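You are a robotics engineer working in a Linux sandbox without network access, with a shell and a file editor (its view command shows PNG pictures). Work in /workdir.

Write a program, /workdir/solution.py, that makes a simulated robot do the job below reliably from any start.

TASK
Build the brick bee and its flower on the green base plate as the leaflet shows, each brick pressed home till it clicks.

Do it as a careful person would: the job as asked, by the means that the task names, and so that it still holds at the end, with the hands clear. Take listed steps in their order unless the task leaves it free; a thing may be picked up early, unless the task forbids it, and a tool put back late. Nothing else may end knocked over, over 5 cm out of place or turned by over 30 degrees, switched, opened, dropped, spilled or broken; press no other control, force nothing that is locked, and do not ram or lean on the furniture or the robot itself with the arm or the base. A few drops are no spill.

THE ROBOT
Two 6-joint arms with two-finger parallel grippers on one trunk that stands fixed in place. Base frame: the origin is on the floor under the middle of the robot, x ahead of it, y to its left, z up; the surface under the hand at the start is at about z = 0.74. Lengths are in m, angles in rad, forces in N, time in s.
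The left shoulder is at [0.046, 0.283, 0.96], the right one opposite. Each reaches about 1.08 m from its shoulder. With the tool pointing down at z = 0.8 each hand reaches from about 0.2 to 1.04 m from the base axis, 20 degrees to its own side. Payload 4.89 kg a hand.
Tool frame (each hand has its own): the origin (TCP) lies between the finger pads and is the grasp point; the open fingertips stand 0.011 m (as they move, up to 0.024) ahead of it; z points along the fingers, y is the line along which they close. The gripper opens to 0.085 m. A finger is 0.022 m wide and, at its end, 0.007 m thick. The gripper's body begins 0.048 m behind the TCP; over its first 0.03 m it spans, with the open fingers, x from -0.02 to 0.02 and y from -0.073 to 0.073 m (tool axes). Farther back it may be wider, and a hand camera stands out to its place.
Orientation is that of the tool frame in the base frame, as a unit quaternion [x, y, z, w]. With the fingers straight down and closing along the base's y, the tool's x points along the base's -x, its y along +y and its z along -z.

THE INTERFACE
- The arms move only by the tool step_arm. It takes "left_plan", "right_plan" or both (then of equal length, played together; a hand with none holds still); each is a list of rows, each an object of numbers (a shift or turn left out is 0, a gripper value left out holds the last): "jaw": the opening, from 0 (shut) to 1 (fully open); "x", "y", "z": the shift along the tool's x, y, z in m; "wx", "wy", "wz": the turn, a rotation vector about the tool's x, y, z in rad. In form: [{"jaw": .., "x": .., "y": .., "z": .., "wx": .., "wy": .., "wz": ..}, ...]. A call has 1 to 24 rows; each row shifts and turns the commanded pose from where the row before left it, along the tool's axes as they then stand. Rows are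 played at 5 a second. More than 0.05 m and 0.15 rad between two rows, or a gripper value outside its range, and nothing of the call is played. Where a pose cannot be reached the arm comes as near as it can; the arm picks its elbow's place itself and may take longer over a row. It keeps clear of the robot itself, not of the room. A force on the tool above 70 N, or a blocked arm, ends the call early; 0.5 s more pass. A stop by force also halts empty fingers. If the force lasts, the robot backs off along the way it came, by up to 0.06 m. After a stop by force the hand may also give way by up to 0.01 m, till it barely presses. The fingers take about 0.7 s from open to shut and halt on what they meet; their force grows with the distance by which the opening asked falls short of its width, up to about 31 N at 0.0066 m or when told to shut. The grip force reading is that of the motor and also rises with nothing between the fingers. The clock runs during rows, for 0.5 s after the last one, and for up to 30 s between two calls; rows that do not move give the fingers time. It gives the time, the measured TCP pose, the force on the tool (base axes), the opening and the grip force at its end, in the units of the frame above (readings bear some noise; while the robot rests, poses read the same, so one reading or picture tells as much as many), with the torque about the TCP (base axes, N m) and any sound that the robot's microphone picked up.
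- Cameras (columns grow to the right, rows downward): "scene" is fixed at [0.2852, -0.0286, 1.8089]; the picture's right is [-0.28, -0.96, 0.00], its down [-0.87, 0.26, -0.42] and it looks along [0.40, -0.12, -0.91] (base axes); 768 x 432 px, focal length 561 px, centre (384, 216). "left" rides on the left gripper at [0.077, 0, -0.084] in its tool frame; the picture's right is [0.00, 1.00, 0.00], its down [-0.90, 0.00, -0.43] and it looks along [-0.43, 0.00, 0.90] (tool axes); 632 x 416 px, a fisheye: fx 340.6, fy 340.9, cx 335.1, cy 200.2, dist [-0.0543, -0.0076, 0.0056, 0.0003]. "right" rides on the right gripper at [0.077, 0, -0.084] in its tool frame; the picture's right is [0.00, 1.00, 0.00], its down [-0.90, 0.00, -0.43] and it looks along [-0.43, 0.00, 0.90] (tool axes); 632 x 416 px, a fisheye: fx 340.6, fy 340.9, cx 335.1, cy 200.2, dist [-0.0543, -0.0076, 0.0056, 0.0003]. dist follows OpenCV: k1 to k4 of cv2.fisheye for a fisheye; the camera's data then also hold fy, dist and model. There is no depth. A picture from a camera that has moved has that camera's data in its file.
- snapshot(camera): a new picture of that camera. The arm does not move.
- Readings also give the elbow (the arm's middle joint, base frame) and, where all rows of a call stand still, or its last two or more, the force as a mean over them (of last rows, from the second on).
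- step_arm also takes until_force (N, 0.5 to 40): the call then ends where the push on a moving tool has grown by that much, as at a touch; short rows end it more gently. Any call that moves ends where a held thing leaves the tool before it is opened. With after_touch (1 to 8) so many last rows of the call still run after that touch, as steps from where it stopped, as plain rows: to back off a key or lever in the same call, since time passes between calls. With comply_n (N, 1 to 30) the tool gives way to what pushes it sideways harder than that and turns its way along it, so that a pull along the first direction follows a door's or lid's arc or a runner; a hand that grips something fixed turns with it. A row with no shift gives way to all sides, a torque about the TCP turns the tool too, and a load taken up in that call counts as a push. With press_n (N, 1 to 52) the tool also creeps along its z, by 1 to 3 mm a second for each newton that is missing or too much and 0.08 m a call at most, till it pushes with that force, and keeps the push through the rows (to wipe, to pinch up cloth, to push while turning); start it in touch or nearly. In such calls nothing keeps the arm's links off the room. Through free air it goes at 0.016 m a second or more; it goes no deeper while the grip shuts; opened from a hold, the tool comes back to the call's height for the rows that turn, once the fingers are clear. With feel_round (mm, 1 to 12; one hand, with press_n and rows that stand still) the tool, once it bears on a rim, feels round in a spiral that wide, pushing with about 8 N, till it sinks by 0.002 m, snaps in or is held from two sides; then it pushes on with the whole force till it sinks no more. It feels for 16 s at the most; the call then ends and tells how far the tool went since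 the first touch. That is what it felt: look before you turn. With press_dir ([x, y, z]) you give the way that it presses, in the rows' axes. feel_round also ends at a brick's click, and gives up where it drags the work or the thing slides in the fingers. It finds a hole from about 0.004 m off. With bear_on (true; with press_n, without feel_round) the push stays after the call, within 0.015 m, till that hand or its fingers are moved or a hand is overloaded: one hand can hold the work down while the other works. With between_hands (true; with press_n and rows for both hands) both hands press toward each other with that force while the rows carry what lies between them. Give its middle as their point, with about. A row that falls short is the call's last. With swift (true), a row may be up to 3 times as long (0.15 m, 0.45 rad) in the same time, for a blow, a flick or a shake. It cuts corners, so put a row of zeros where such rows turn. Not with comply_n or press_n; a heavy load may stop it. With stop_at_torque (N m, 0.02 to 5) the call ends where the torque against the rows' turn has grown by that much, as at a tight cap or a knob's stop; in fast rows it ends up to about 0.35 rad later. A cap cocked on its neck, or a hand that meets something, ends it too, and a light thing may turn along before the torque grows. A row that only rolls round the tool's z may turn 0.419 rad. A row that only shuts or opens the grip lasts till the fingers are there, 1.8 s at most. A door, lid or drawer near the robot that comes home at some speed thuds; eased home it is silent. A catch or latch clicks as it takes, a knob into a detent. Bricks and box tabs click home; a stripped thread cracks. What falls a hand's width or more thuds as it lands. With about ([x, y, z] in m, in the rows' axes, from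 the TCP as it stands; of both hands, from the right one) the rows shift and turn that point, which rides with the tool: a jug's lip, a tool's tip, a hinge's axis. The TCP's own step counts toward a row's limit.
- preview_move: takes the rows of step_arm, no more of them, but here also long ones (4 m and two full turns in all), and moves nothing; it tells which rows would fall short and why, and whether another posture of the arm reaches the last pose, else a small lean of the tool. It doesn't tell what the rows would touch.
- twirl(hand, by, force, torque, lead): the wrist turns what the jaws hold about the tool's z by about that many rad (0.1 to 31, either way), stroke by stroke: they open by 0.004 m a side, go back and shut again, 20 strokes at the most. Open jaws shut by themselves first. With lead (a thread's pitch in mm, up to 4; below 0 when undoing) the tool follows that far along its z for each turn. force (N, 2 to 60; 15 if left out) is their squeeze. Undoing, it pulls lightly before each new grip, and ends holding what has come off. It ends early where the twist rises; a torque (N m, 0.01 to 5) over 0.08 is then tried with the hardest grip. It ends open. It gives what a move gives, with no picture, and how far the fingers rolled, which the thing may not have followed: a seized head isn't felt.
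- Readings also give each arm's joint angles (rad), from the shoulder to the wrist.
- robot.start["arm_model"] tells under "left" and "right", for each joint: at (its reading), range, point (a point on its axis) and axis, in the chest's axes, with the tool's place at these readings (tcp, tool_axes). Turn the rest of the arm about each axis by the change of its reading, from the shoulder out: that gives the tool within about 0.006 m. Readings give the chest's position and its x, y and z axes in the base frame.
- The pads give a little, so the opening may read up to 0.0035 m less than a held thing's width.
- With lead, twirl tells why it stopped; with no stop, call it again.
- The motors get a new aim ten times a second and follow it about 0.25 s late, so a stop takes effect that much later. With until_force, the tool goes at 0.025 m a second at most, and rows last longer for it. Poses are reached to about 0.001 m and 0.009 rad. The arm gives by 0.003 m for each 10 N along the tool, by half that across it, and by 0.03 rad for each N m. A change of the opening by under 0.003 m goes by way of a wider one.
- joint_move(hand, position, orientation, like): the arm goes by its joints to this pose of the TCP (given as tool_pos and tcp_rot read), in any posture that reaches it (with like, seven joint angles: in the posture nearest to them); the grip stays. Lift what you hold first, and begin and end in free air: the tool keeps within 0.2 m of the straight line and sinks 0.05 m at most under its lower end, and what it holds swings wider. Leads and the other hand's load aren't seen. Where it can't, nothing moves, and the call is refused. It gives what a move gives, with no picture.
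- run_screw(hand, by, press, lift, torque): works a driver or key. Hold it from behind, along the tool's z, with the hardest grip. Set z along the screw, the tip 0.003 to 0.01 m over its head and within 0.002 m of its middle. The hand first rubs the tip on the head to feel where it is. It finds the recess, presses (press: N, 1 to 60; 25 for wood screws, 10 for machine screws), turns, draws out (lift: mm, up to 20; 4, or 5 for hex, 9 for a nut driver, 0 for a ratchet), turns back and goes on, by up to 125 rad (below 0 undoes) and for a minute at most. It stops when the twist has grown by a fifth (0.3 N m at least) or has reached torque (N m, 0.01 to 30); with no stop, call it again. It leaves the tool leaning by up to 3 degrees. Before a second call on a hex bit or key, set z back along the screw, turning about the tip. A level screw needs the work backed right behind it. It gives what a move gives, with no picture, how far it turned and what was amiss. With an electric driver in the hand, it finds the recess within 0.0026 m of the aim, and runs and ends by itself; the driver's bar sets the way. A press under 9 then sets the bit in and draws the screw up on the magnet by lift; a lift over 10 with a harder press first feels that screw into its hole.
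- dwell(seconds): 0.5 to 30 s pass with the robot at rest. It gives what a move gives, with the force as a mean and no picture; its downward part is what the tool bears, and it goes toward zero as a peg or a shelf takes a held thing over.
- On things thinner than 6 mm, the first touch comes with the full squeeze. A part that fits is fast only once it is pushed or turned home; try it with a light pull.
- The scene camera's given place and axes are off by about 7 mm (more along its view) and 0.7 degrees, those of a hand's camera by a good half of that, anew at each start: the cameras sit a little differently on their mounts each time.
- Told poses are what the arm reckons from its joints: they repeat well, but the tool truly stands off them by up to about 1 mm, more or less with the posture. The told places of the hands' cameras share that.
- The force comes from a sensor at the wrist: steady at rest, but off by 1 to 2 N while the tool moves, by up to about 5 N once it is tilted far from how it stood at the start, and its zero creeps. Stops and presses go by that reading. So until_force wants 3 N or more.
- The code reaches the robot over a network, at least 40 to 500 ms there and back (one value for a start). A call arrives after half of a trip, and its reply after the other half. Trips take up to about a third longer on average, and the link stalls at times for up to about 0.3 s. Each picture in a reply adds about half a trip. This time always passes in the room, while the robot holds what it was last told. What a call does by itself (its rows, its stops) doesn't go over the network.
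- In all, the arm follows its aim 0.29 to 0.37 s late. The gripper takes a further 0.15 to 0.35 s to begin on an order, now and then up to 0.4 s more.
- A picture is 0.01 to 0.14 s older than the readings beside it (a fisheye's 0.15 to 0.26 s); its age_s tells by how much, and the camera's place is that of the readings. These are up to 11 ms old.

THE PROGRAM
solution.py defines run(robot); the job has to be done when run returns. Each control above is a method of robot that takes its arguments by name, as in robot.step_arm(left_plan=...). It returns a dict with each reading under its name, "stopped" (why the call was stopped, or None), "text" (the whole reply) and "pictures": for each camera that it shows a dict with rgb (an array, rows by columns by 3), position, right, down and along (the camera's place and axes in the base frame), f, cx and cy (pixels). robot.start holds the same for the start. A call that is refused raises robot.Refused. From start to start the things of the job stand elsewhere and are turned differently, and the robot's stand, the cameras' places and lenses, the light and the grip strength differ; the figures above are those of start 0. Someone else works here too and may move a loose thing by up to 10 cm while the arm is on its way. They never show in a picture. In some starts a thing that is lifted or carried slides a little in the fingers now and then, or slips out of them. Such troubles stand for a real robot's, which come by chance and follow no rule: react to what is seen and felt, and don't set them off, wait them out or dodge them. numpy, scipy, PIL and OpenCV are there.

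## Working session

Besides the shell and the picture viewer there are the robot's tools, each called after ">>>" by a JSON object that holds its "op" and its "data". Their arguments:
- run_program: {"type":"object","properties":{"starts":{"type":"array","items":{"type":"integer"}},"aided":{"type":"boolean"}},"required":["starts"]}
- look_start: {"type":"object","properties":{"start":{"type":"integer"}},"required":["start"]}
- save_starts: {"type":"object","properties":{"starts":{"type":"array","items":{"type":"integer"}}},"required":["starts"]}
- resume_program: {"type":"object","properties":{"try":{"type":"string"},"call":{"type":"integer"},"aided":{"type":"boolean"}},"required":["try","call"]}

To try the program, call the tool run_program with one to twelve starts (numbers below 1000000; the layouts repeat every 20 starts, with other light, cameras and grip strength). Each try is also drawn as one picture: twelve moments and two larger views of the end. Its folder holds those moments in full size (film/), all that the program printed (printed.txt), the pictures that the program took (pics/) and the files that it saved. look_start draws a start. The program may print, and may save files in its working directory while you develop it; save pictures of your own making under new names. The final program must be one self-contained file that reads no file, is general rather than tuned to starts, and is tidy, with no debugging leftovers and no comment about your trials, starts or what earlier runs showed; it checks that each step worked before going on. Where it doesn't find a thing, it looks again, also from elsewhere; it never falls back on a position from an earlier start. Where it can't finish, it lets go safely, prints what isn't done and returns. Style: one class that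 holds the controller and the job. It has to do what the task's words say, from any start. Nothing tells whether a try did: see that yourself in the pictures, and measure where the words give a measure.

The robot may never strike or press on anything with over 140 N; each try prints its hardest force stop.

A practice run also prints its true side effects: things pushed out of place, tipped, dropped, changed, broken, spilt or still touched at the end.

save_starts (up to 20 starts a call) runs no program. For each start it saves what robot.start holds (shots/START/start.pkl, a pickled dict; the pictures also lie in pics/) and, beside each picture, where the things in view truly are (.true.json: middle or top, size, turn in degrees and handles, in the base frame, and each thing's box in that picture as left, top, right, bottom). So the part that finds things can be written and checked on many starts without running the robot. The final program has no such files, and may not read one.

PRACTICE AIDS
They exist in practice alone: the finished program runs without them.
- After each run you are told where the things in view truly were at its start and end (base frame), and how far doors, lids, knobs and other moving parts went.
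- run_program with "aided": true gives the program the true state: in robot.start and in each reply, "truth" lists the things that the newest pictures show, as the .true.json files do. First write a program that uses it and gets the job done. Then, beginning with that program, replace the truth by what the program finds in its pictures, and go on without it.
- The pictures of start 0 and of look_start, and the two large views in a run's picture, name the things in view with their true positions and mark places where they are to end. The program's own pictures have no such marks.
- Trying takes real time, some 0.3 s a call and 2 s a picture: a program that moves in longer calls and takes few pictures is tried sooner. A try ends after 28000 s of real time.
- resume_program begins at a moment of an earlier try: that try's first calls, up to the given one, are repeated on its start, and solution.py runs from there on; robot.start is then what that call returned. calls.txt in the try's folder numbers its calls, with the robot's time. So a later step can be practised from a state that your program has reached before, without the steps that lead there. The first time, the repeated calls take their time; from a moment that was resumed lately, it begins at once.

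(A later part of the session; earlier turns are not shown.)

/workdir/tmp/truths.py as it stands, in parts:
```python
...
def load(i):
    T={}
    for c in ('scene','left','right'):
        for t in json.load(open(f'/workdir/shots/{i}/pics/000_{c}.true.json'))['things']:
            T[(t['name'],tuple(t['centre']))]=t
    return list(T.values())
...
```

```bash
cd /workdir; cat > tmp/leafpos.py <<'E'
import pickle, numpy as np
d=pickle.load(open('shots/9/start.pkl','rb'))
p=d['pictures']['scene']
def ray(u,v): 
    r=p['along']+p['right']*(u-p['cx'])/p['f']+p['down']*(v-p['cy'])/p['f']; return r
def hit(u,v,z): r=ray(u,v); return p['position']+r*(z-p['position'][2])/r[2]
print(hit(1106-768,530-432,.74),hit(1267-768,553-432,.74))
d=pickle.load(open('shots/7/start.pkl','rb'))
p=d['pictures']['scene']
a,b=hit(1003-768,225,.74),hit(1111-768,117,.74)
print(a,b,np.linalg.norm(a-b))
e=(b-a)/np.linalg.norm(b-a)
for (u,v),o in (((912-768,149),a),((1053-768,21),b)):
    r=ray(u,v); t=(o-p['position'])@e/(r@e); q=p['position']+t*r; print(q,q-o,np.linalg.norm(q-o))
for i in range(20):
    d=pickle.load(open(f'shots/{i}/start.pkl','rb'))
    p=d['pictures']['scene']; l=d['pictures']['left']; r=d['pictures']['right']
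    print(i,p['position'],p['along'],p['f'],'|',l['f'],l['fy'],l['cx'],l['cy'],l['dist'],np.round(l['position']-d['left_tool_pos'],4),l['along'],r['f'],np.round(r['position']-d['right_tool_pos'],4))
E
python3 tmp/leafpos.py
```

```text
[0.79503297 0.14071811 0.74      ] [ 0.79729685 -0.28118557  0.74      ]
[0.93906301 0.15698007 0.74      ] [ 0.91535647 -0.25751933  0.74      ] 0.4151767741190313
[0.95570999 0.15602798 1.16953412] [ 0.01664698 -0.00095209  0.42953412] 0.42985763608757394
[ 1.06273206 -0.26594821  1.0040628 ] [ 0.14737559 -0.00842888  0.2640628 ] 0.3025223555167215
0 [ 0.2852 -0.0286  1.8089] [ 0.3984 -0.1183 -0.9095] 561.0 | 340.6 340.9 335.1 200.2 [-0.0543 -0.0076  0.0056  0.0003] [-0.0775  0.      0.0848] [ 4.302e-01  7.000e-04 -9.028e-01] 340.6 [-0.0771  0.0005  0.0842]
1 [0.529  0.2772 1.806 ] [ 0.191  -0.1516 -0.9698] 518.0 | 340.6 340.9 335.1 200.2 [-0.0543 -0.0076  0.0056  0.0003] [-0.0772 -0.0004  0.085 ] [ 4.303e-01  1.000e-04 -9.026e-01] 340.6 [-0.0772  0.0004  0.084 ]
2 [ 0.3755 -0.1616  1.8855] [ 0.1592  0.0355 -0.9866] 480.0 | 340.6 340.9 335.1 200.2 [-0.0543 -0.0076  0.0056  0.0003] [-0.0768  0.      0.0848] [ 0.4297  0.0012 -0.903 ] 340.6 [-0.0761 -0.0001  0.0831]
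3 [ 0.4096 -0.0725  1.8704] [ 0.1616  0.0156 -0.9867] 541.1 | 340.6 340.9 335.1 200.2 [-0.0543 -0.0076  0.0056  0.0003] [-0.0772  0.      0.0846] [ 0.431  -0.0017 -0.9024] 340.6 [-0.0771  0.0002  0.0841]
4 [0.2987 0.0089 1.819 ] [ 0.3711 -0.0514 -0.9272] 554.1 | 340.6 340.9 335.1 200.2 [-0.0543 -0.0076  0.0056  0.0003] [-0.0768  0.0005  0.085 ] [ 4.290e-01 -5.000e-04 -9.033e-01] 340.6 [-0.0768 -0.0002  0.0839]
5 [ 0.1656 -0.0333  1.8354] [ 0.3499 -0.0543 -0.9352] 510.4 | 340.6 340.9 335.1 200.2 [-0.0543 -0.0076  0.0056  0.0003] [-0.0773  0.0004  0.085 ] [ 0.4323 -0.0012 -0.9017] 340.6 [-0.0764  0.0003  0.0842]
6 [ 0.3369 -0.0514  1.8142] [ 0.2769  0.0685 -0.9584] 510.8 | 340.6 340.9 335.1 200.2 [-0.0543 -0.0076  0.0056  0.0003] [-0.0767 -0.0005  0.0849] [ 4.301e-01 -8.000e-04 -9.027e-01] 340.6 [-0.0776  0.      0.0842]
7 [0.4458 0.1643 1.835 ] [ 0.1765 -0.2293 -0.9572] 438.4 | 340.6 340.9 335.1 200.2 [-0.0543 -0.0076  0.0056  0.0003] [-0.0771  0.0001  0.0848] [ 0.4313  0.0021 -0.9022] 340.6 [-0.0765  0.0003  0.0843]
8 [ 0.3258 -0.1994  1.823 ] [ 0.2401  0.09   -0.9666] 500.1 | 340.6 340.9 335.1 200.2 [-0.0543 -0.0076  0.0056  0.0003] [-0.0764  0.0001  0.085 ] [ 0.4284 -0.0024 -0.9036] 340.6 [-0.0782 -0.0007  0.0838]
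9 [ 0.1082 -0.0986  1.837 ] [ 0.3297  0.0562 -0.9424] 486.3 | 340.6 340.9 335.1 200.2 [-0.0543 -0.0076  0.0056  0.0003] [-0.0766 -0.0007  0.0844] [ 4.297e-01 -3.000e-04 -9.030e-01] 340.6 [-0.0774 -0.0001  0.084 ]
10 [0.4226 0.0643 1.8244] [ 0.17   -0.1888 -0.9672] 579.7 | 340.6 340.9 335.1 200.2 [-0.0543 -0.0076  0.0056  0.0003] [-0.077  -0.0006  0.0847] [ 4.307e-01  3.000e-04 -9.025e-01] 340.6 [-0.0773 -0.0002  0.084 ]
11 [ 0.3131 -0.0555  1.7795] [ 0.3626 -0.0225 -0.9317] 568.6 | 340.6 340.9 335.1 200.2 [-0.0543 -0.0076  0.0056  0.0003] [-0.0767 -0.0002  0.0847] [ 0.4292  0.0011 -0.9033] 340.6 [-0.0772 -0.0001  0.0846]
12 [0.4745 0.0505 1.8534] [ 0.2307 -0.0886 -0.969 ] 593.5 | 340.6 340.9 335.1 200.2 [-0.0543 -0.0076  0.0056  0.0003] [-0.0766  0.0005  0.0848] [ 0.431   0.0011 -0.9023] 340.6 [-0.0764 -0.0004  0.084 ]
13 [0.4273 0.9178 1.9139] [ 0.2511 -0.536  -0.806 ] 530.5 | 340.6 340.9 335.1 200.2 [-0.0543 -0.0076  0.0056  0.0003] [-0.0766 -0.0005  0.0849] [ 4.309e-01 -4.000e-04 -9.024e-01] 340.6 [-0.0776  0.0001  0.084 ]
14 [ 0.2451 -0.0337  1.8507] [ 0.3089 -0.0829 -0.9475] 573.8 | 340.6 340.9 335.1 200.2 [-0.0543 -0.0076  0.0056  0.0003] [-0.0768 -0.0004  0.0849] [ 4.310e-01  2.000e-04 -9.023e-01] 340.6 [-0.0772 -0.0001  0.0843]
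15 [4.0100e-01 1.1000e-03 1.8329e+00] [ 0.2303 -0.0873 -0.9692] 422.4 | 340.6 340.9 335.1 200.2 [-0.0543 -0.0076  0.0056  0.0003] [-0.0768  0.0006  0.0848] [ 0.4327  0.001  -0.9016] 340.6 [-0.0763 -0.0001  0.0843]
16 [ 0.3838 -0.2111  1.8411] [ 0.1896  0.1296 -0.9733] 509.3 | 340.6 340.9 335.1 200.2 [-0.0543 -0.0076  0.0056  0.0003] [-0.0769  0.0007  0.0849] [ 4.308e-01 -6.000e-04 -9.024e-01] 340.6 [-0.0763 -0.0003  0.0843]
17 [0.4626 0.0579 1.8263] [ 0.1757 -0.0317 -0.9839] 566.4 | 340.6 340.9 335.1 200.2 [-0.0543 -0.0076  0.0056  0.0003] [-0.0771 -0.0002  0.0851] [ 4.289e-01  3.000e-04 -9.033e-01] 340.6 [-0.077   0.0003  0.084 ]
18 [0.1671 0.0213 1.8327] [ 0.3219 -0.1828 -0.929 ] 558.7 | 340.6 340.9 335.1 200.2 [-0.0543 -0.0076  0.0056  0.0003] [-0.0766  0.0003  0.0849] [ 0.4304  0.0026 -0.9027] 340.6 [-0.0768 -0.0003  0.0843]
19 [ 0.4461 -0.0395  1.871 ] [ 0.1866 -0.0016 -0.9824] 507.8 | 340.6 340.9 335.1 200.2 [-0.0543 -0.0076  0.0056  0.0003] [-0.0769 -0.0006  0.0851] [ 4.301e-01  9.000e-04 -9.028e-01] 340.6 [-0.0771  0.      0.0844]
```

```bash
cd /workdir; cat > solution.py <<'E'
import numpy as np, os, sys, time
from scipy.spatial.transform import Rotation as Rot
class J:
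    def __init__(s,robot):
        s.r=robot; s.last=robot.start
    def pose(s,h):
        return np.array(s.last[h+'_tool_pos']),Rot.from_quat(s.last[h+'_tcp_rot']).as_matrix()
    def move(s,h,p,R,jaw=None,**kw):
        p0,R0=s.pose(h)
        rv=Rot.from_matrix(R0.T@R).as_rotvec()
        n=int(max(1,np.ceil(np.linalg.norm(p-p0)/0.04),np.ceil(np.linalg.norm(rv)/0.14)))
        rows=[];Rk=R0
        for k in range(n):
            d=Rk.T@(p-p0)/n
            row=dict(x=d[0],y=d[1],z=d[2],wx=rv[0]/n,wy=rv[1]/n,wz=rv[2]/n)
            if jaw is not None: row['jaw']=jaw
            rows.append({k:float(v) for k,v in row.items()}); Rk=Rk@Rot.from_rotvec(rv/n).as_matrix()
        t=time.time()
        s.last=s.r.step_arm(**{h+'_plan':rows},**kw)
        print('move',np.round(p,4),s.last[h+'_tool_pos'],s.last['stopped'],list(s.last['pictures']),s.last['t'],time.time()-t)
def run(robot):
    print(os.getcwd(),os.path.exists('/workdir/tmp'),sys.version,os.cpu_count(),[a for a in dir(robot) if a[0]!='_'])
    j=J(robot)
    D=np.diag([-1.,1,-1])
    a=np.radians(28)
    R=Rot.from_euler('y',-36.5,degrees=True).as_matrix()@D
    j.move('left',np.array([0.5,0.45,1.05]),D)
    print(j.last['text'])
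    for s_ in (0.215,0.13,0.05):
        for y in (-0.225,-0.122,-0.02,0.085):
            q=np.array([0.796+s_*np.sin(a),y,0.74+s_*np.cos(a)])
            c=q+0.14*np.array([-np.cos(a),0,np.sin(a)])
            j.move('right',c-R@np.array([0.077,0,-0.084]),R)
            t=time.time()
            r=robot.snapshot(camera='right')
            print(time.time()-t, r.keys())
    print(r['text'])
E
```

```text
(no output)
```

>>> {"op": "run_program", "data": {"starts": [9]}}

```text
start 9: the program ran to its end; ended at 25 s after 25 calls; force stops 0; side effects: none; picture: runs/003_start9/film.png
truly, at the start (base frame, m): green base plate middle [0.651, -0.095, 0.754], turned 34.0 degrees; black two-by-four brick middle [0.638, -0.469, 0.761], turned 68.0 degrees; black two-by-four brick middle [0.506, 0.315, 0.761], turned 81.0 degrees; light green round brick middle [0.454, -0.03, 0.761], turned -78.0 degrees; pink round brick middle [0.374, -0.211, 0.752], turned -116.0 degrees; black two-by-eight building plate middle [0.704, 0.073, 0.754], turned 82.0 degrees; yellow two-by-two brick middle [0.458, -0.093, 0.761], turned -106.0 degrees; black two-by-two brick middle [0.513, -0.284, 0.761], turned -106.0 degrees; yellow two-by-two brick middle [0.387, -0.044, 0.752], turned 153.0 degrees; brown two-by-two brick middle [0.41, -0.276, 0.761], turned -8.0 degrees; yellow two-by-two sloped brick middle [0.417, -0.145, 0.761], turned -2.0 degrees; black two-by-two brick middle [0.392, 0.145, 0.757], turned 129.0 degrees; yellow two-by-two brick middle [0.595, 0.058, 0.761], turned 27.0 degrees; brown two-by-two brick middle [0.469, -0.146, 0.761], turned 77.0 degrees; white two-by-six building plate middle [0.66, -0.265, 0.754], turned -106.0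 degrees; white two-by-six building plate middle [0.454, 0.414, 0.745], turned -23.0 degrees
truly, at the end (base frame, m): green base plate middle [0.651, -0.095, 0.754], turned 34.0 degrees; black two-by-four brick middle [0.638, -0.469, 0.761], turned 68.0 degrees; black two-by-four brick middle [0.506, 0.315, 0.761], turned 81.0 degrees; light green round brick middle [0.454, -0.03, 0.761], turned -78.0 degrees; pink round brick middle [0.374, -0.211, 0.752], turned -116.0 degrees; black two-by-eight building plate middle [0.704, 0.073, 0.754], turned 82.0 degrees; yellow two-by-two brick middle [0.458, -0.093, 0.761], turned -106.0 degrees; black two-by-two brick middle [0.513, -0.284, 0.761], turned -106.0 degrees; yellow two-by-two brick middle [0.387, -0.044, 0.752], turned 153.0 degrees; brown two-by-two brick middle [0.41, -0.276, 0.761], turned -8.0 degrees; yellow two-by-two sloped brick middle [0.417, -0.145, 0.761], turned -2.0 degrees; black two-by-two brick middle [0.392, 0.145, 0.757], turned 129.0 degrees; yellow two-by-two brick middle [0.595, 0.058, 0.761], turned 27.0 degrees; brown two-by-two brick middle [0.469, -0.146, 0.761], turned 77.0 degrees; white two-by-six building plate middle [0.66, -0.265, 0.754], turned -106.0 degrees; white two-by-six building plate middle [0.454, 0.414, 0.745], turned -23.0 degrees
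rce: 0.0
left_joint angles: [-0.379, -0.145, 0.0, 1.946, 1.799, 1.567, -0.377]
left_elbow: [0.005, 0.391, 1.3811]
right_tool_pos: [0.5865, -0.3107, 0.9972]
right_tcp_rot: [-0.001, 1.0, 0.0, 0.0]
right_contact_force: [0.1, 0.2, 0.0]
right_moment: [0.01, 0.02, 0.0]
right_opening: 0.0851
right_gripper_force: 0.1
right_joint angles: [-0.047, 0.131, 0.0, 1.812, 1.943, 1.571, -0.049]
right_elbow: [0.116, -0.4159, 1.3811]
left joints allow a turn about the tool's z of: [2.618, -3.316]
chest position: [0.0002, -0.0, 0.9598]
chest axes: [[1.0, 0.0001, 0.0], [-0.0001, 1.0, 0.0], [0.0, 0.0, 1.0]]
move [ 0.8852 -0.225   0.9738] [0.8847, -0.2249, 0.9738] None [] 5.0 2.1900312900543213
1.2462115287780762 dict_keys(['stopped', 'text', 'taken', 'pictures'])
move [ 0.8852 -0.122   0.9738] [0.8851, -0.1226, 0.9731] None [] 6.5 0.9254977703094482
0.9730994701385498 dict_keys(['stopped', 'text', 'taken', 'pictures'])
move [ 0.8852 -0.02    0.9738] [0.8849, -0.0197, 0.9742] None [] 8.1 1.4724819660186768
0.9478235244750977 dict_keys(['stopped', 'text', 'taken', 'pictures'])
move [0.8852 0.085  0.9738] [0.8849, 0.0852, 0.9738] None [] 9.7 0.8081319332122803
0.8739981651306152 dict_keys(['stopped', 'text', 'taken', 'pictures'])
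move [ 0.8453 -0.225   0.8988] [0.8468, -0.2259, 0.8982] None [] 12.5 1.5908958911895752
1.0910112857818604 dict_keys(['stopped', 'text', 'taken', 'pictures'])
move [ 0.8453 -0.122   0.8988] [0.845, -0.1218, 0.8986] None [] 14.0 0.8058359622955322
0.845496654510498 dict_keys(['stopped', 'text', 'taken', 'pictures'])
move [ 0.8453 -0.02    0.8988] [0.845, -0.0197, 0.8997] None [] 15.6 0.7210493087768555
0.8014600276947021 dict_keys(['stopped', 'text', 'taken', 'pictures'])
move [0.8453 0.085  0.8988] [0.8452, 0.0847, 0.8979] None [] 17.2 0.5860116481781006
0.8578846454620361 dict_keys(['stopped', 'text', 'taken', 'pictures'])
move [ 0.8077 -0.225   0.8282] [0.8085, -0.2245, 0.8296] None [] 19.7 1.3660566806793213
1.1005334854125977 dict_keys(['stopped', 'text', 'taken', 'pictures'])
move [ 0.8077 -0.122   0.8282] [0.8082, -0.1221, 0.8275] None [] 21.3 0.6502695083618164
0.8239707946777344 dict_keys(['stopped', 'text', 'taken', 'pictures'])
move [ 0.8077 -0.02    0.8282] [0.8072, -0.0206, 0.8293] None [] 22.9 0.6845049858093262
0.8220527172088623 dict_keys(['stopped', 'text', 'taken', 'pictures'])
move [0.8077 0.085  0.8282] [0.8071, 0.0852, 0.8273] None [] 24.4 0.7772789001464844
0.8407242298126221 dict_keys(['stopped', 'text', 'taken', 'pictures'])
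taken
```

```bash
cd /workdir; ls runs/003_start9 runs/003_start9/*/; head -22 runs/003_start9/printed.txt; head -5 runs/003_start9/calls.txt | cut -c1-400
cat > tmp/rect.py <<'E'
import cv2, numpy as np, glob, json
fs=sorted(glob.glob('runs/003_start9/pics/*_right.png'))[1:]
K=np.array([[340.6,0,335.1],[0,340.9,200.2],[0,0,1]]);D=np.array([-0.0543,-0.0076,0.0056,0.0003])
out=[]
for f in fs:
    im=cv2.imread(f)
    m=cv2.fisheye.initUndistortRectifyMap(K,D,np.eye(3),np.array([[850,0,390],[0,850,320],[0,0,1.]]),(780,640),cv2.CV_32FC1)
    out.append(cv2.remap(im,*m,cv2.INTER_CUBIC))
print(len(out))
for g in range(3):
    o=out[g*4:g*4+4][::-1]
    cv2.imwrite(f'tmp/leaf_{g}.png',np.vstack([np.hstack([x[::-1,::-1] for x in o[:2]]),np.hstack([x[::-1,::-1] for x in o[2:]])]))
E
python3 tmp/rect.py
```

```text
runs/003_start9:
calls.txt
film
film.png
pics
printed.txt
solution.py

runs/003_start9/film/:
00_0s.png
01_0s.png
02_5s.png
03_5s.png
04_5s.png
05_12s.png
06_12s.png
07_20s.png
08_20s.png
09_20s.png
10_25s.png
11_25s.png

runs/003_start9/pics/:
000_left.json
000_left.png
000_right.json
000_right.png
000_scene.json
000_scene.png
004_right.json
004_right.png
006_right.json
006_right.png
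008_right.json
008_right.png
010_right.json
010_right.png
013_right.json
013_right.png
015_right.json
015_right.png
017_right.json
017_right.png
019_right.json
019_right.png
022_right.json
022_right.png
024_right.json
024_right.png
026_right.json
026_right.png
028_right.json
028_right.png
/workdir/runs/003_start9 True 3.13.15 (main, Aug  5 2026, 12:25:43) [GCC 15.3.0] 2 ['Refused', 'start']
move [0.5  0.45 1.05] [0.4999, 0.4496, 1.049] None [] 2.6 2.47808575630188
t: 2.6
left_tool_pos: [0.4999, 0.4496, 1.049]
left_tcp_rot: [0.0, 1.0, -0.002, 0.0]
left_contact_force: [-0.3, 0.0, -1.3]
left_moment: [0.03, -0.05, 0.01]
left_opening: 0.0851
left_gripper_force: 0.0
left_joint angles: [-0.379, -0.145, 0.0, 1.946, 1.799, 1.567, -0.377]
left_elbow: [0.005, 0.391, 1.3811]
right_tool_pos: [0.5865, -0.3107, 0.9972]
right_tcp_rot: [-0.001, 1.0, 0.0, 0.0]
right_contact_force: [0.1, 0.2, 0.0]
right_moment: [0.01, 0.02, 0.0]
right_opening: 0.0851
right_gripper_force: 0.1
right_joint angles: [-0.047, 0.131, 0.0, 1.812, 1.943, 1.571, -0.049]
right_elbow: [0.116, -0.4159, 1.3811]
left joints allow a turn about the tool's z of: [2.618, -3.316]
chest position: [0.0002, -0.0, 0.9598]
chest axes: [[1.0, 0.0001, 0.0], [-0.0001, 1.0, 0.0], [0.0, 0.0, 1.0]]
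1 2.6 s step_arm
2 5.0 s step_arm
3 5.1 s snapshot
4 6.5 s step_arm
5 6.7 s snapshot
12
```

View /workdir/tmp/leaf_0.png

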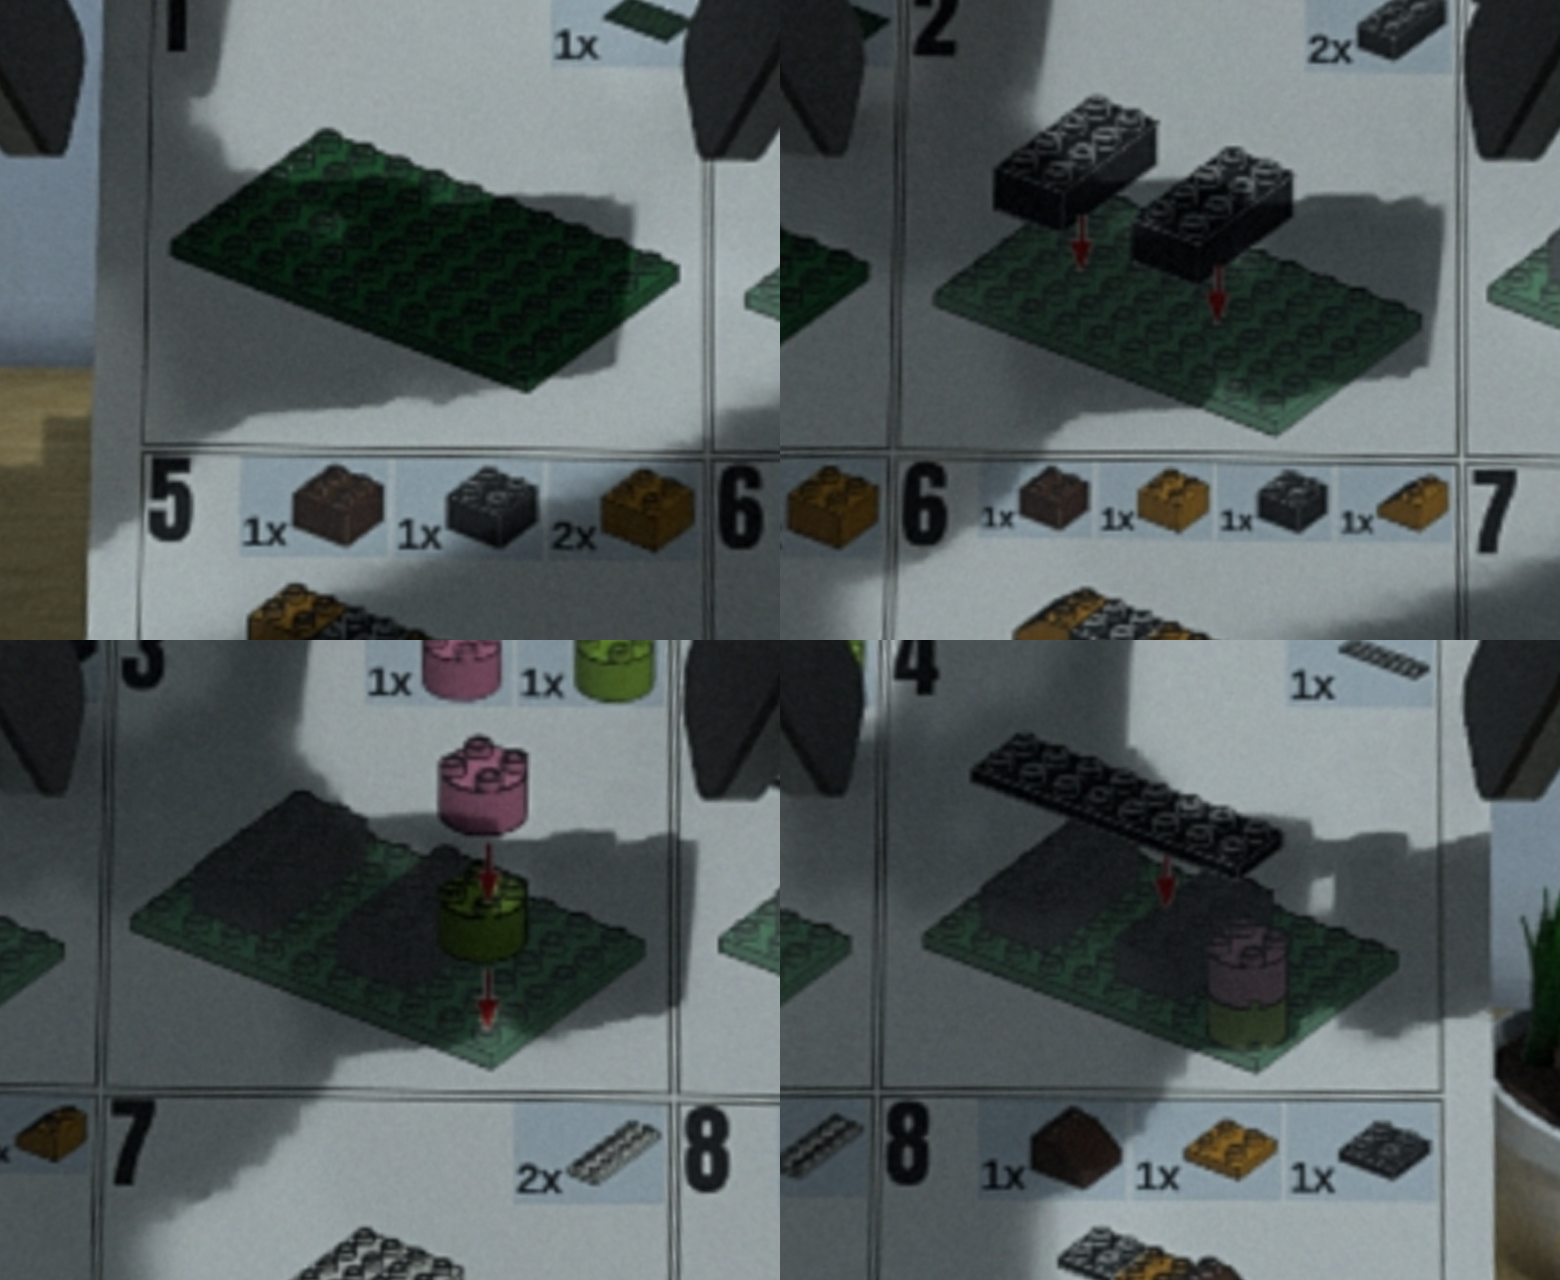

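View /workdir/tmp/leaf_1.png

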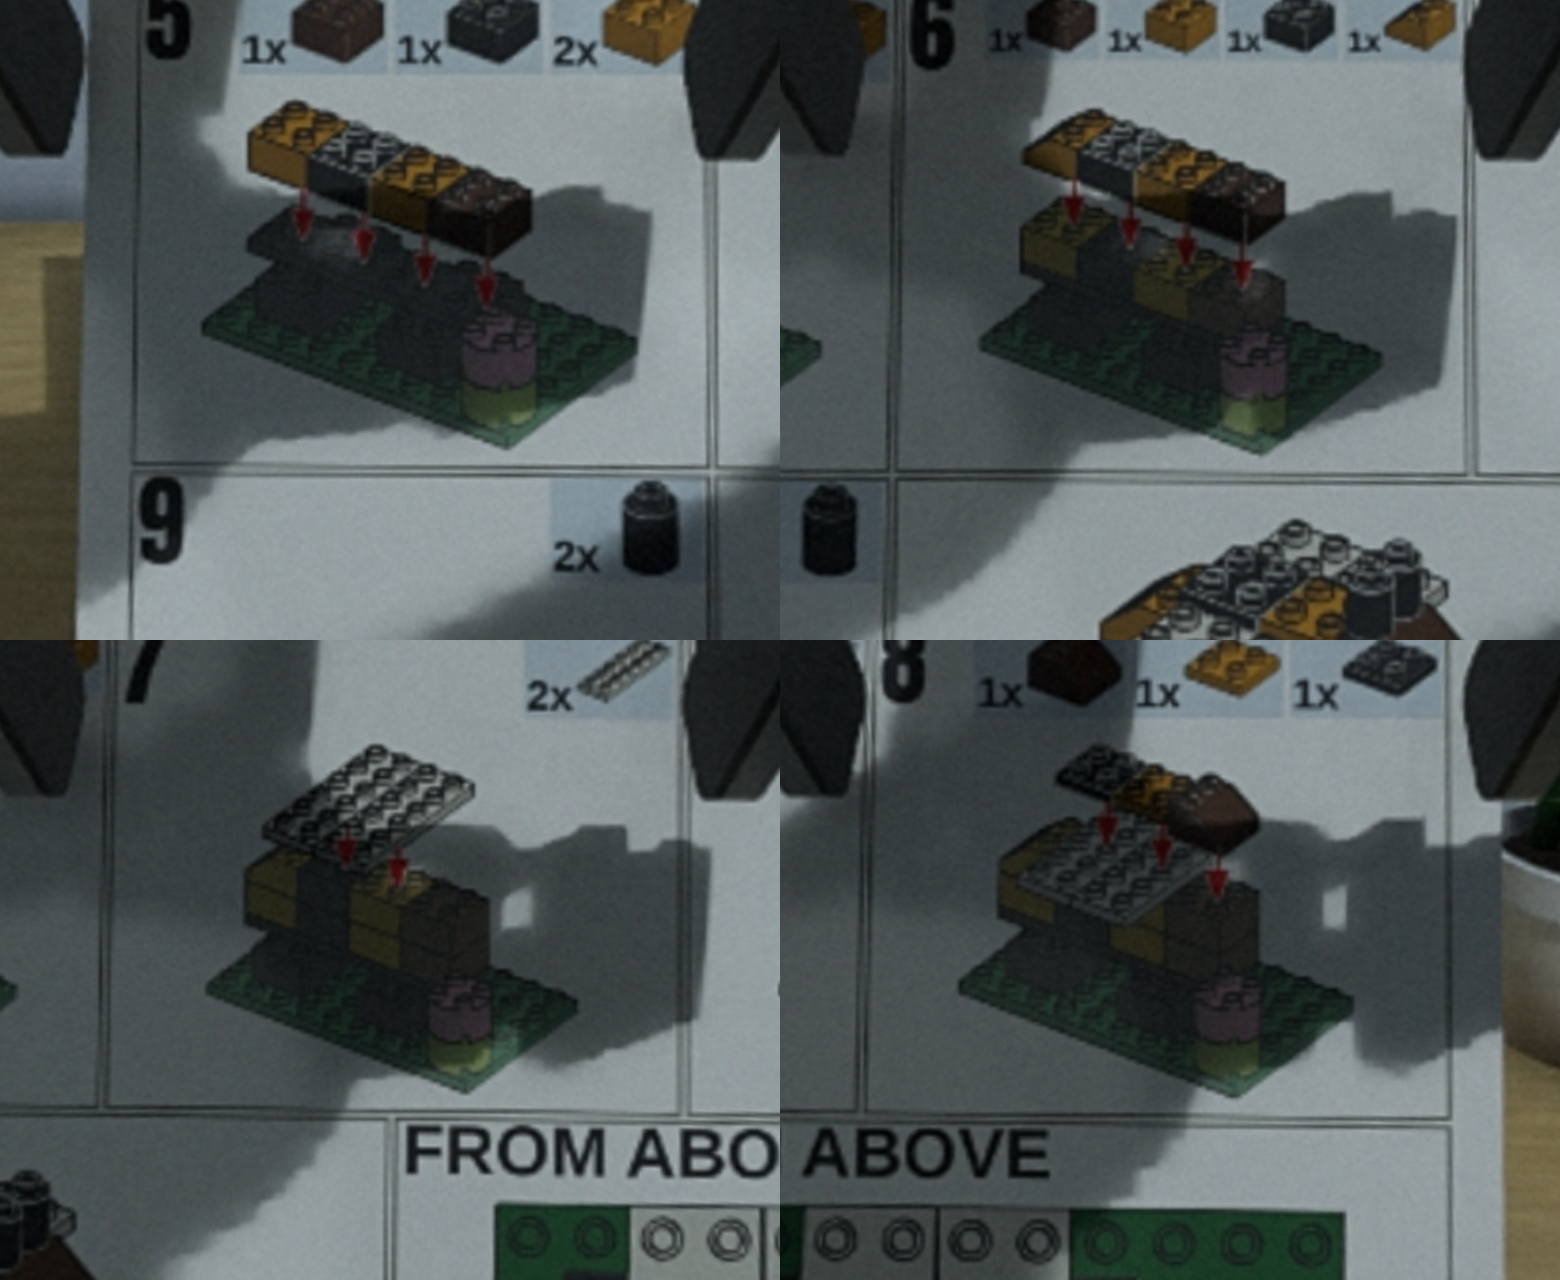

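View /workdir/tmp/leaf_2.png

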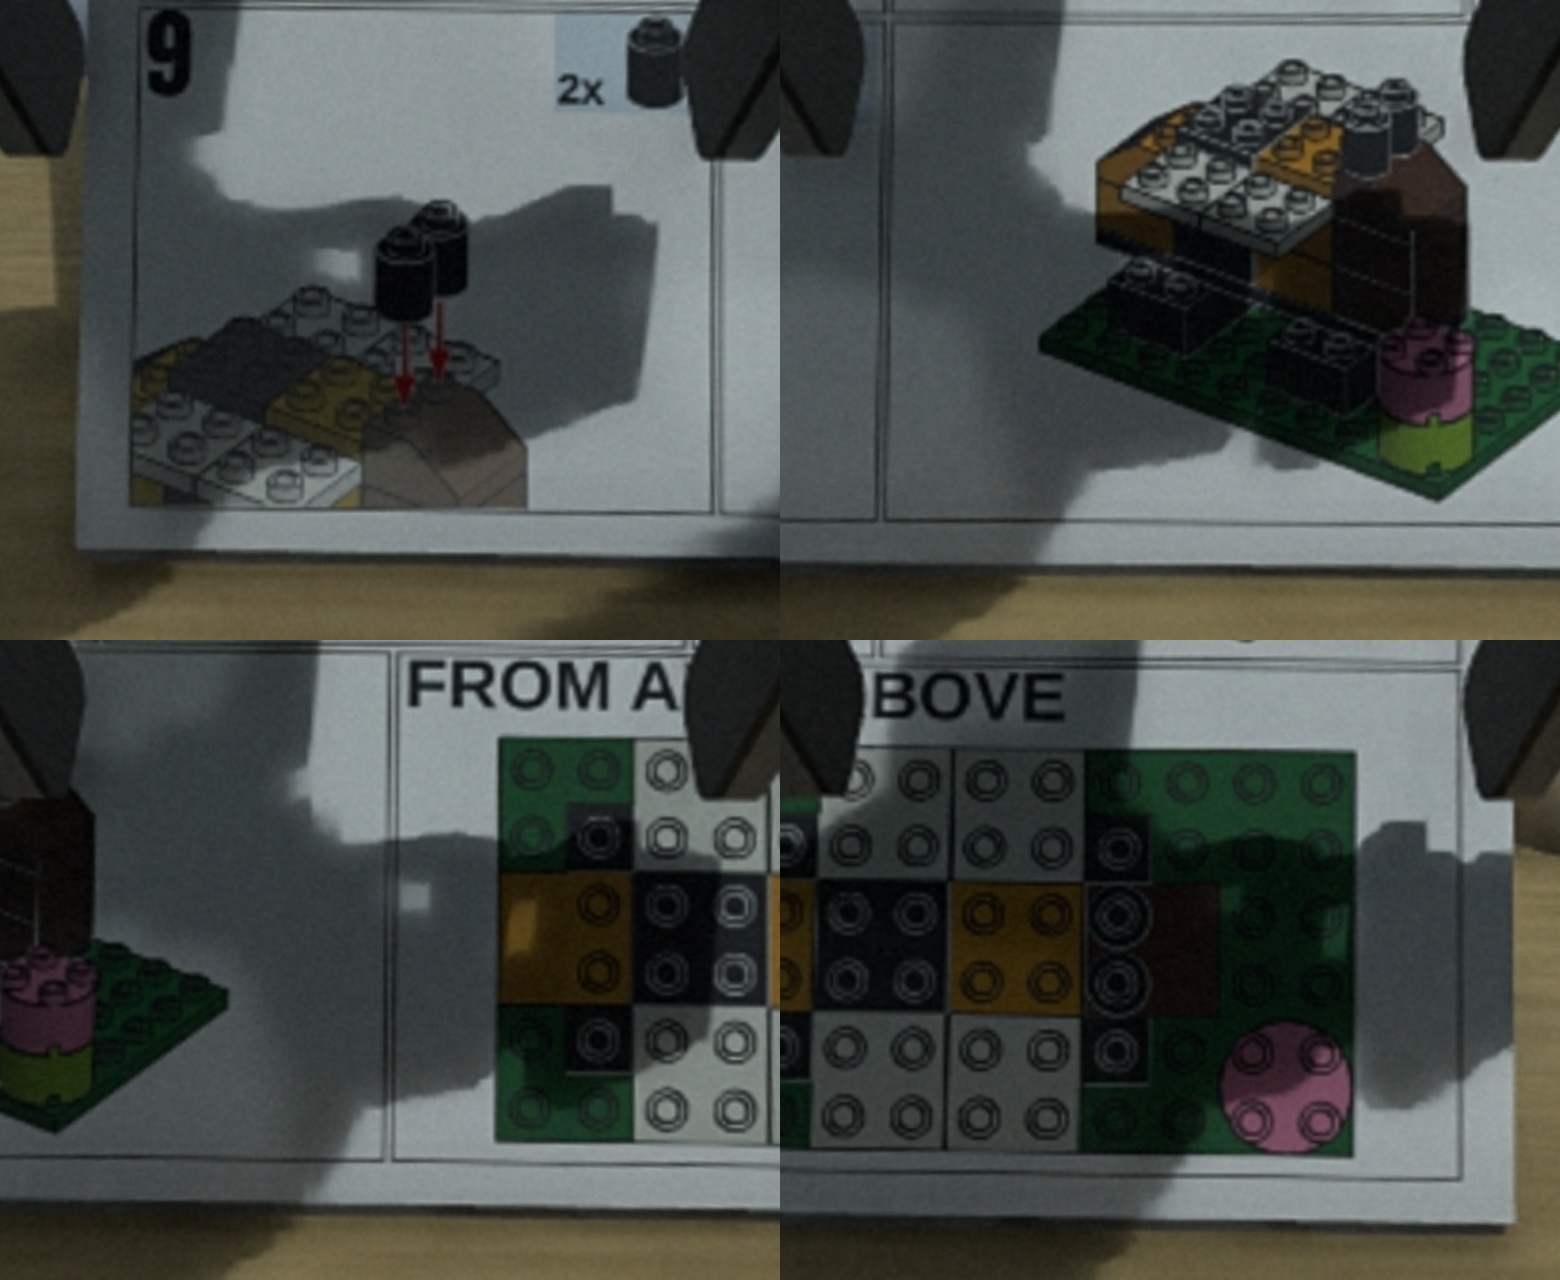

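```bash
cd /workdir; pip list 2>/dev/null; which gcc g++ cc; df -h . | tail -1; mkdir -p dev; cat > dev/devlib.py <<'E'
import numpy as np, os, sys, time, pickle
from scipy.spatial.transform import Rotation as Rot
np.set_printoptions(precision=4,suppress=True,linewidth=160)
D=np.diag([-1.,1,-1])
def down(yaw,pitch=0,roll=0):
    return Rot.from_euler('ZYX',[yaw,pitch,roll],degrees=True).as_matrix()@D
def tip(w): return 0.011+np.sqrt(0.0575**2-(w/2-0.0055)**2)-0.044
CAM=np.array([0.077,0,-0.084]); ALONG=np.array([-0.43,0,0.903])
class J:
    def __init__(s,robot):
        s.r=robot; s.last=robot.start; s.n=0
        if 'left_tool_pos' not in s.last: s.last=robot.dwell(seconds=0.5)
        s.cmd={h:s.pose(h) for h in ('left','right')}
    def pose(s,h):
        return np.array(s.last[h+'_tool_pos']),Rot.from_quat(s.last[h+'_tcp_rot']).as_matrix()
    def sync(s,h): s.cmd[h]=s.pose(h)
    def rep(s,h,tag=''):
        L=s.last; p,R=s.pose(h)
        extra={k:v for k,v in L.items() if k not in s.r.start and 'allow' not in k and k!='truth'}
        print(tag,'t',L['t'],'pos',p,'err mm',(p-s.cmd[h][0])*1e3,'rot mrad',np.round(Rot.from_matrix(R@s.cmd[h][1].T).as_rotvec()*1e3,1),'F',L[h+'_contact_force'],'M',L[h+'_moment'],'open',L[h+'_opening'],L[h+'_gripper_force'],L['stopped'],extra)
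    def move(s,h,p,R=None,jaw=None,step=0.04,still=0,tag='move',**kw):
        p=np.array(p,float)
        p0,R0=s.cmd[h]
        if R is None: R=R0
        rv=Rot.from_matrix(R0.T@R).as_rotvec()
        n=int(max(1,np.ceil(np.linalg.norm(p-p0)/step),np.ceil(np.linalg.norm(rv)/0.14)))
        rows=[];Rk=R0
        for k in range(n):
            d=Rk.T@(p-p0)/n
            row=dict(x=d[0],y=d[1],z=d[2],wx=rv[0]/n,wy=rv[1]/n,wz=rv[2]/n)
            if jaw is not None: row['jaw']=jaw
            rows.append({k:float(v) for k,v in row.items()}); Rk=Rk@Rot.from_rotvec(rv/n).as_matrix()
        rows+=[{'x':0.}]*still
        for i in range(0,len(rows),24):
            s.last=s.r.step_arm(**{h+'_plan':rows[i:i+24]},**kw)
        s.cmd[h]=(p,R)
        s.rep(h,tag)
    def rows(s,h,rows,tag='rows',**kw):
        s.last=s.r.step_arm(**{h+'_plan':rows},**kw); s.rep(h,tag)
    def jaw(s,h,j): s.rows(h,[{'jaw':float(j)}],'jaw')
    def dwell(s,h,t=0.5):
        s.last=s.r.dwell(seconds=t); s.rep(h,'dwell')
    def snap(s,h,tag=''):
        r=s.r.snapshot(camera=h)
        d=dict(pic=r['pictures'][h],hand=h,tag=tag,truth=r.get('truth'),read={k:v for k,v in s.last.items() if k not in('pictures','truth')})
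        pickle.dump(d,open(f'snap{s.n:03d}.pkl','wb')); print('snap',s.n,tag); s.n+=1
        return r
E
cat > solution.py <<'E'
import sys; sys.path.insert(0,'/workdir/dev')
from devlib import *
def run(robot):
    j=J(robot)
    T=robot.start['truth']; print(type(T), T if not isinstance(T,list) else len(T))
    T=T if isinstance(T,list) else T['things']
    base=np.array(T[0]['centre'])
    j.move('left',[0.5,0.45,1.05],D)
    h='right'
    for yaw,pitch,roll,d in ((0,0,0,0.25),(0,0,0,0.17),(-80,0,0,.17),(80,0,0,.17),(0,25,0,.17),(0,10,25,.18),(0,10,-25,.18)):
        R=down(yaw,pitch,roll)
        j.move(h,base-R@(CAM+ALONG*d),R)
        j.dwell(h); j.snap(h,'cal')
    for t in T[1:]:
        c=np.array(t['centre'])
        if c[1]>0.2: continue
        yaw=(t['yaw']+45)%90-45
        R=down(yaw)
        j.move(h,[c[0],c[1],0.749+0.06],R,still=2)
        j.snap(h,t['name'])
    for c in ((0.445,0.035),(0.395,0.025),(0.51,0.10),(0.395,-0.35)):
        j.move(h,[c[0],c[1],0.749+0.06],D,still=2)
        r=j.snap(h,'other'); print(r.get('truth'))
E
```

```text
/dev/vda        252G  1.5G   80G   2% /which: no gcc in (/usr/local/sbin:/usr/local/bin:/usr/sbin:/usr/bin:/sbin:/bin)
which: no g++ in (/usr/local/sbin:/usr/local/bin:/usr/sbin:/usr/bin:/sbin:/bin)
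which: no cc in (/usr/local/sbin:/usr/local/bin:/usr/sbin:/usr/bin:/sbin:/bin)
```

>>> {"op": "run_program", "data": {"starts": [9], "aided": true}}

```text
start 9: the program ran to its end; ended at 78 s after 56 calls; force stops 0; side effects: none; picture: runs/004_start9/film.png
truly, at the start (base frame, m): green base plate middle [0.651, -0.095, 0.754], turned 34.0 degrees; black two-by-four brick middle [0.638, -0.469, 0.761], turned 68.0 degrees; black two-by-four brick middle [0.506, 0.315, 0.761], turned 81.0 degrees; light green round brick middle [0.454, -0.03, 0.761], turned -78.0 degrees; pink round brick middle [0.374, -0.211, 0.752], turned -116.0 degrees; black two-by-eight building plate middle [0.704, 0.073, 0.754], turned 82.0 degrees; yellow two-by-two brick middle [0.458, -0.093, 0.761], turned -106.0 degrees; black two-by-two brick middle [0.513, -0.284, 0.761], turned -106.0 degrees; yellow two-by-two brick middle [0.387, -0.044, 0.752], turned 153.0 degrees; brown two-by-two brick middle [0.41, -0.276, 0.761], turned -8.0 degrees; yellow two-by-two sloped brick middle [0.417, -0.145, 0.761], turned -2.0 degrees; black two-by-two brick middle [0.392, 0.145, 0.757], turned 129.0 degrees; yellow two-by-two brick middle [0.595, 0.058, 0.761], turned 27.0 degrees; brown two-by-two brick middle [0.469, -0.146, 0.761], turned 77.0 degrees; white two-by-six building plate middle [0.66, -0.265, 0.754], turned -106.0 degrees; white two-by-six building plate middle [0.454, 0.414, 0.745], turned -23.0 degrees
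truly, at the end (base frame, m): green base plate middle [0.651, -0.095, 0.754], turned 34.0 degrees; black two-by-four brick middle [0.638, -0.469, 0.761], turned 68.0 degrees; black two-by-four brick middle [0.506, 0.315, 0.761], turned 81.0 degrees; light green round brick middle [0.454, -0.03, 0.761], turned -78.0 degrees; pink round brick middle [0.374, -0.211, 0.752], turned -116.0 degrees; black two-by-eight building plate middle [0.704, 0.073, 0.754], turned 82.0 degrees; yellow two-by-two brick middle [0.458, -0.093, 0.761], turned -106.0 degrees; black two-by-two brick middle [0.513, -0.284, 0.761], turned -106.0 degrees; yellow two-by-two brick middle [0.387, -0.044, 0.752], turned 153.0 degrees; brown two-by-two brick middle [0.41, -0.276, 0.761], turned -8.0 degrees; yellow two-by-two sloped brick middle [0.417, -0.145, 0.761], turned -2.0 degrees; black two-by-two brick middle [0.392, 0.145, 0.757], turned 129.0 degrees; yellow two-by-two brick middle [0.595, 0.058, 0.761], turned 27.0 degrees; brown two-by-two brick middle [0.469, -0.146, 0.761], turned 77.0 degrees; white two-by-six building plate middle [0.66, -0.265, 0.754], turned -106.0 degrees; white two-by-six building plate middle [0.454, 0.414, 0.745], turned -23.0 degrees
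 'green base plate', 'centre': [0.651, -0.095, 0.754], 'size': [0.16, 0.096, 0.011], 'yaw': 34.0, 'tilt': 0, 'foot_top_z': [0.749, 0.76]}, {'name': 'black two-by-four brick', 'centre': [0.638, -0.469, 0.761], 'size': [0.064, 0.032, 0.023], 'yaw': 68.0, 'tilt': 0, 'foot_top_z': [0.749, 0.772]}, {'name': 'black two-by-four brick', 'centre': [0.506, 0.315, 0.761], 'size': [0.064, 0.032, 0.023], 'yaw': 81.0, 'tilt': 0, 'foot_top_z': [0.749, 0.772]}, {'name': 'light green round brick', 'centre': [0.454, -0.03, 0.761], 'size': [0.032, 0.032, 0.023], 'yaw': -78.0, 'tilt': 0, 'foot_top_z': [0.749, 0.772]}, {'name': 'pink round brick', 'centre': [0.374, -0.211, 0.752], 'size': [0.032, 0.032, 0.023], 'yaw': -116.0, 'tilt': 0, 'foot_top_z': [0.74, 0.763]}, {'name': 'black two-by-eight building plate', 'centre': [0.704, 0.073, 0.754], 'size': [0.128, 0.032, 0.011], 'yaw': 82.0, 'tilt': 0, 'foot_top_z': [0.749, 0.76]}, {'name': 'yellow two-by-two brick', 'centre': [0.458, -0.093, 0.761], 'size': [0.032, 0.032, 0.023], 'yaw': -106.0, 'tilt': 0, 'foot_top_z': [0.749, 0.772]}, {'name': 'black two-by-two brick', 'centre': [0.513, -0.284, 0.761], 'size': [0.032, 0.032, 0.023], 'yaw': -106.0, 'tilt': 0, 'foot_top_z': [0.749, 0.772]}, {'name': 'yellow two-by-two brick', 'centre': [0.387, -0.044, 0.752], 'size': [0.032, 0.032, 0.023], 'yaw': 153.0, 'tilt': 0, 'foot_top_z': [0.74, 0.763]}, {'name': 'brown two-by-two brick', 'centre': [0.41, -0.276, 0.761], 'size': [0.032, 0.032, 0.023], 'yaw': -8.0, 'tilt': 0, 'foot_top_z': [0.749, 0.772]}, {'name': 'yellow two-by-two sloped brick', 'centre': [0.417, -0.145, 0.761], 'size': [0.032, 0.032, 0.023], 'yaw': -2.0, 'tilt': 0, 'foot_top_z': [0.749, 0.772]}, {'name': 'black two-by-two brick', 'centre': [0.392, 0.145, 0.757], 'size': [0.032, 0.032, 0.023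], 'yaw': 129.0, 'tilt': 14, 'foot_top_z': [0.74, 0.774]}, {'name': 'yellow two-by-two brick', 'centre': [0.595, 0.058, 0.761], 'size': [0.032, 0.032, 0.023], 'yaw': 27.0, 'tilt': 0, 'foot_top_z': [0.749, 0.772]}, {'name': 'brown two-by-two brick', 'centre': [0.469, -0.146, 0.761], 'size': [0.032, 0.032, 0.023], 'yaw': 77.0, 'tilt': 0, 'foot_top_z': [0.749, 0.772]}, {'name': 'white two-by-six building plate', 'centre': [0.66, -0.265, 0.754], 'size': [0.096, 0.032, 0.011], 'yaw': -106.0, 'tilt': 0, 'foot_top_z': [0.749, 0.76]}, {'name': 'white two-by-six building plate', 'centre': [0.454, 0.414, 0.745], 'size': [0.096, 0.032, 0.011], 'yaw': -23.0, 'tilt': 0, 'foot_top_z': [0.74, 0.751]}]
```

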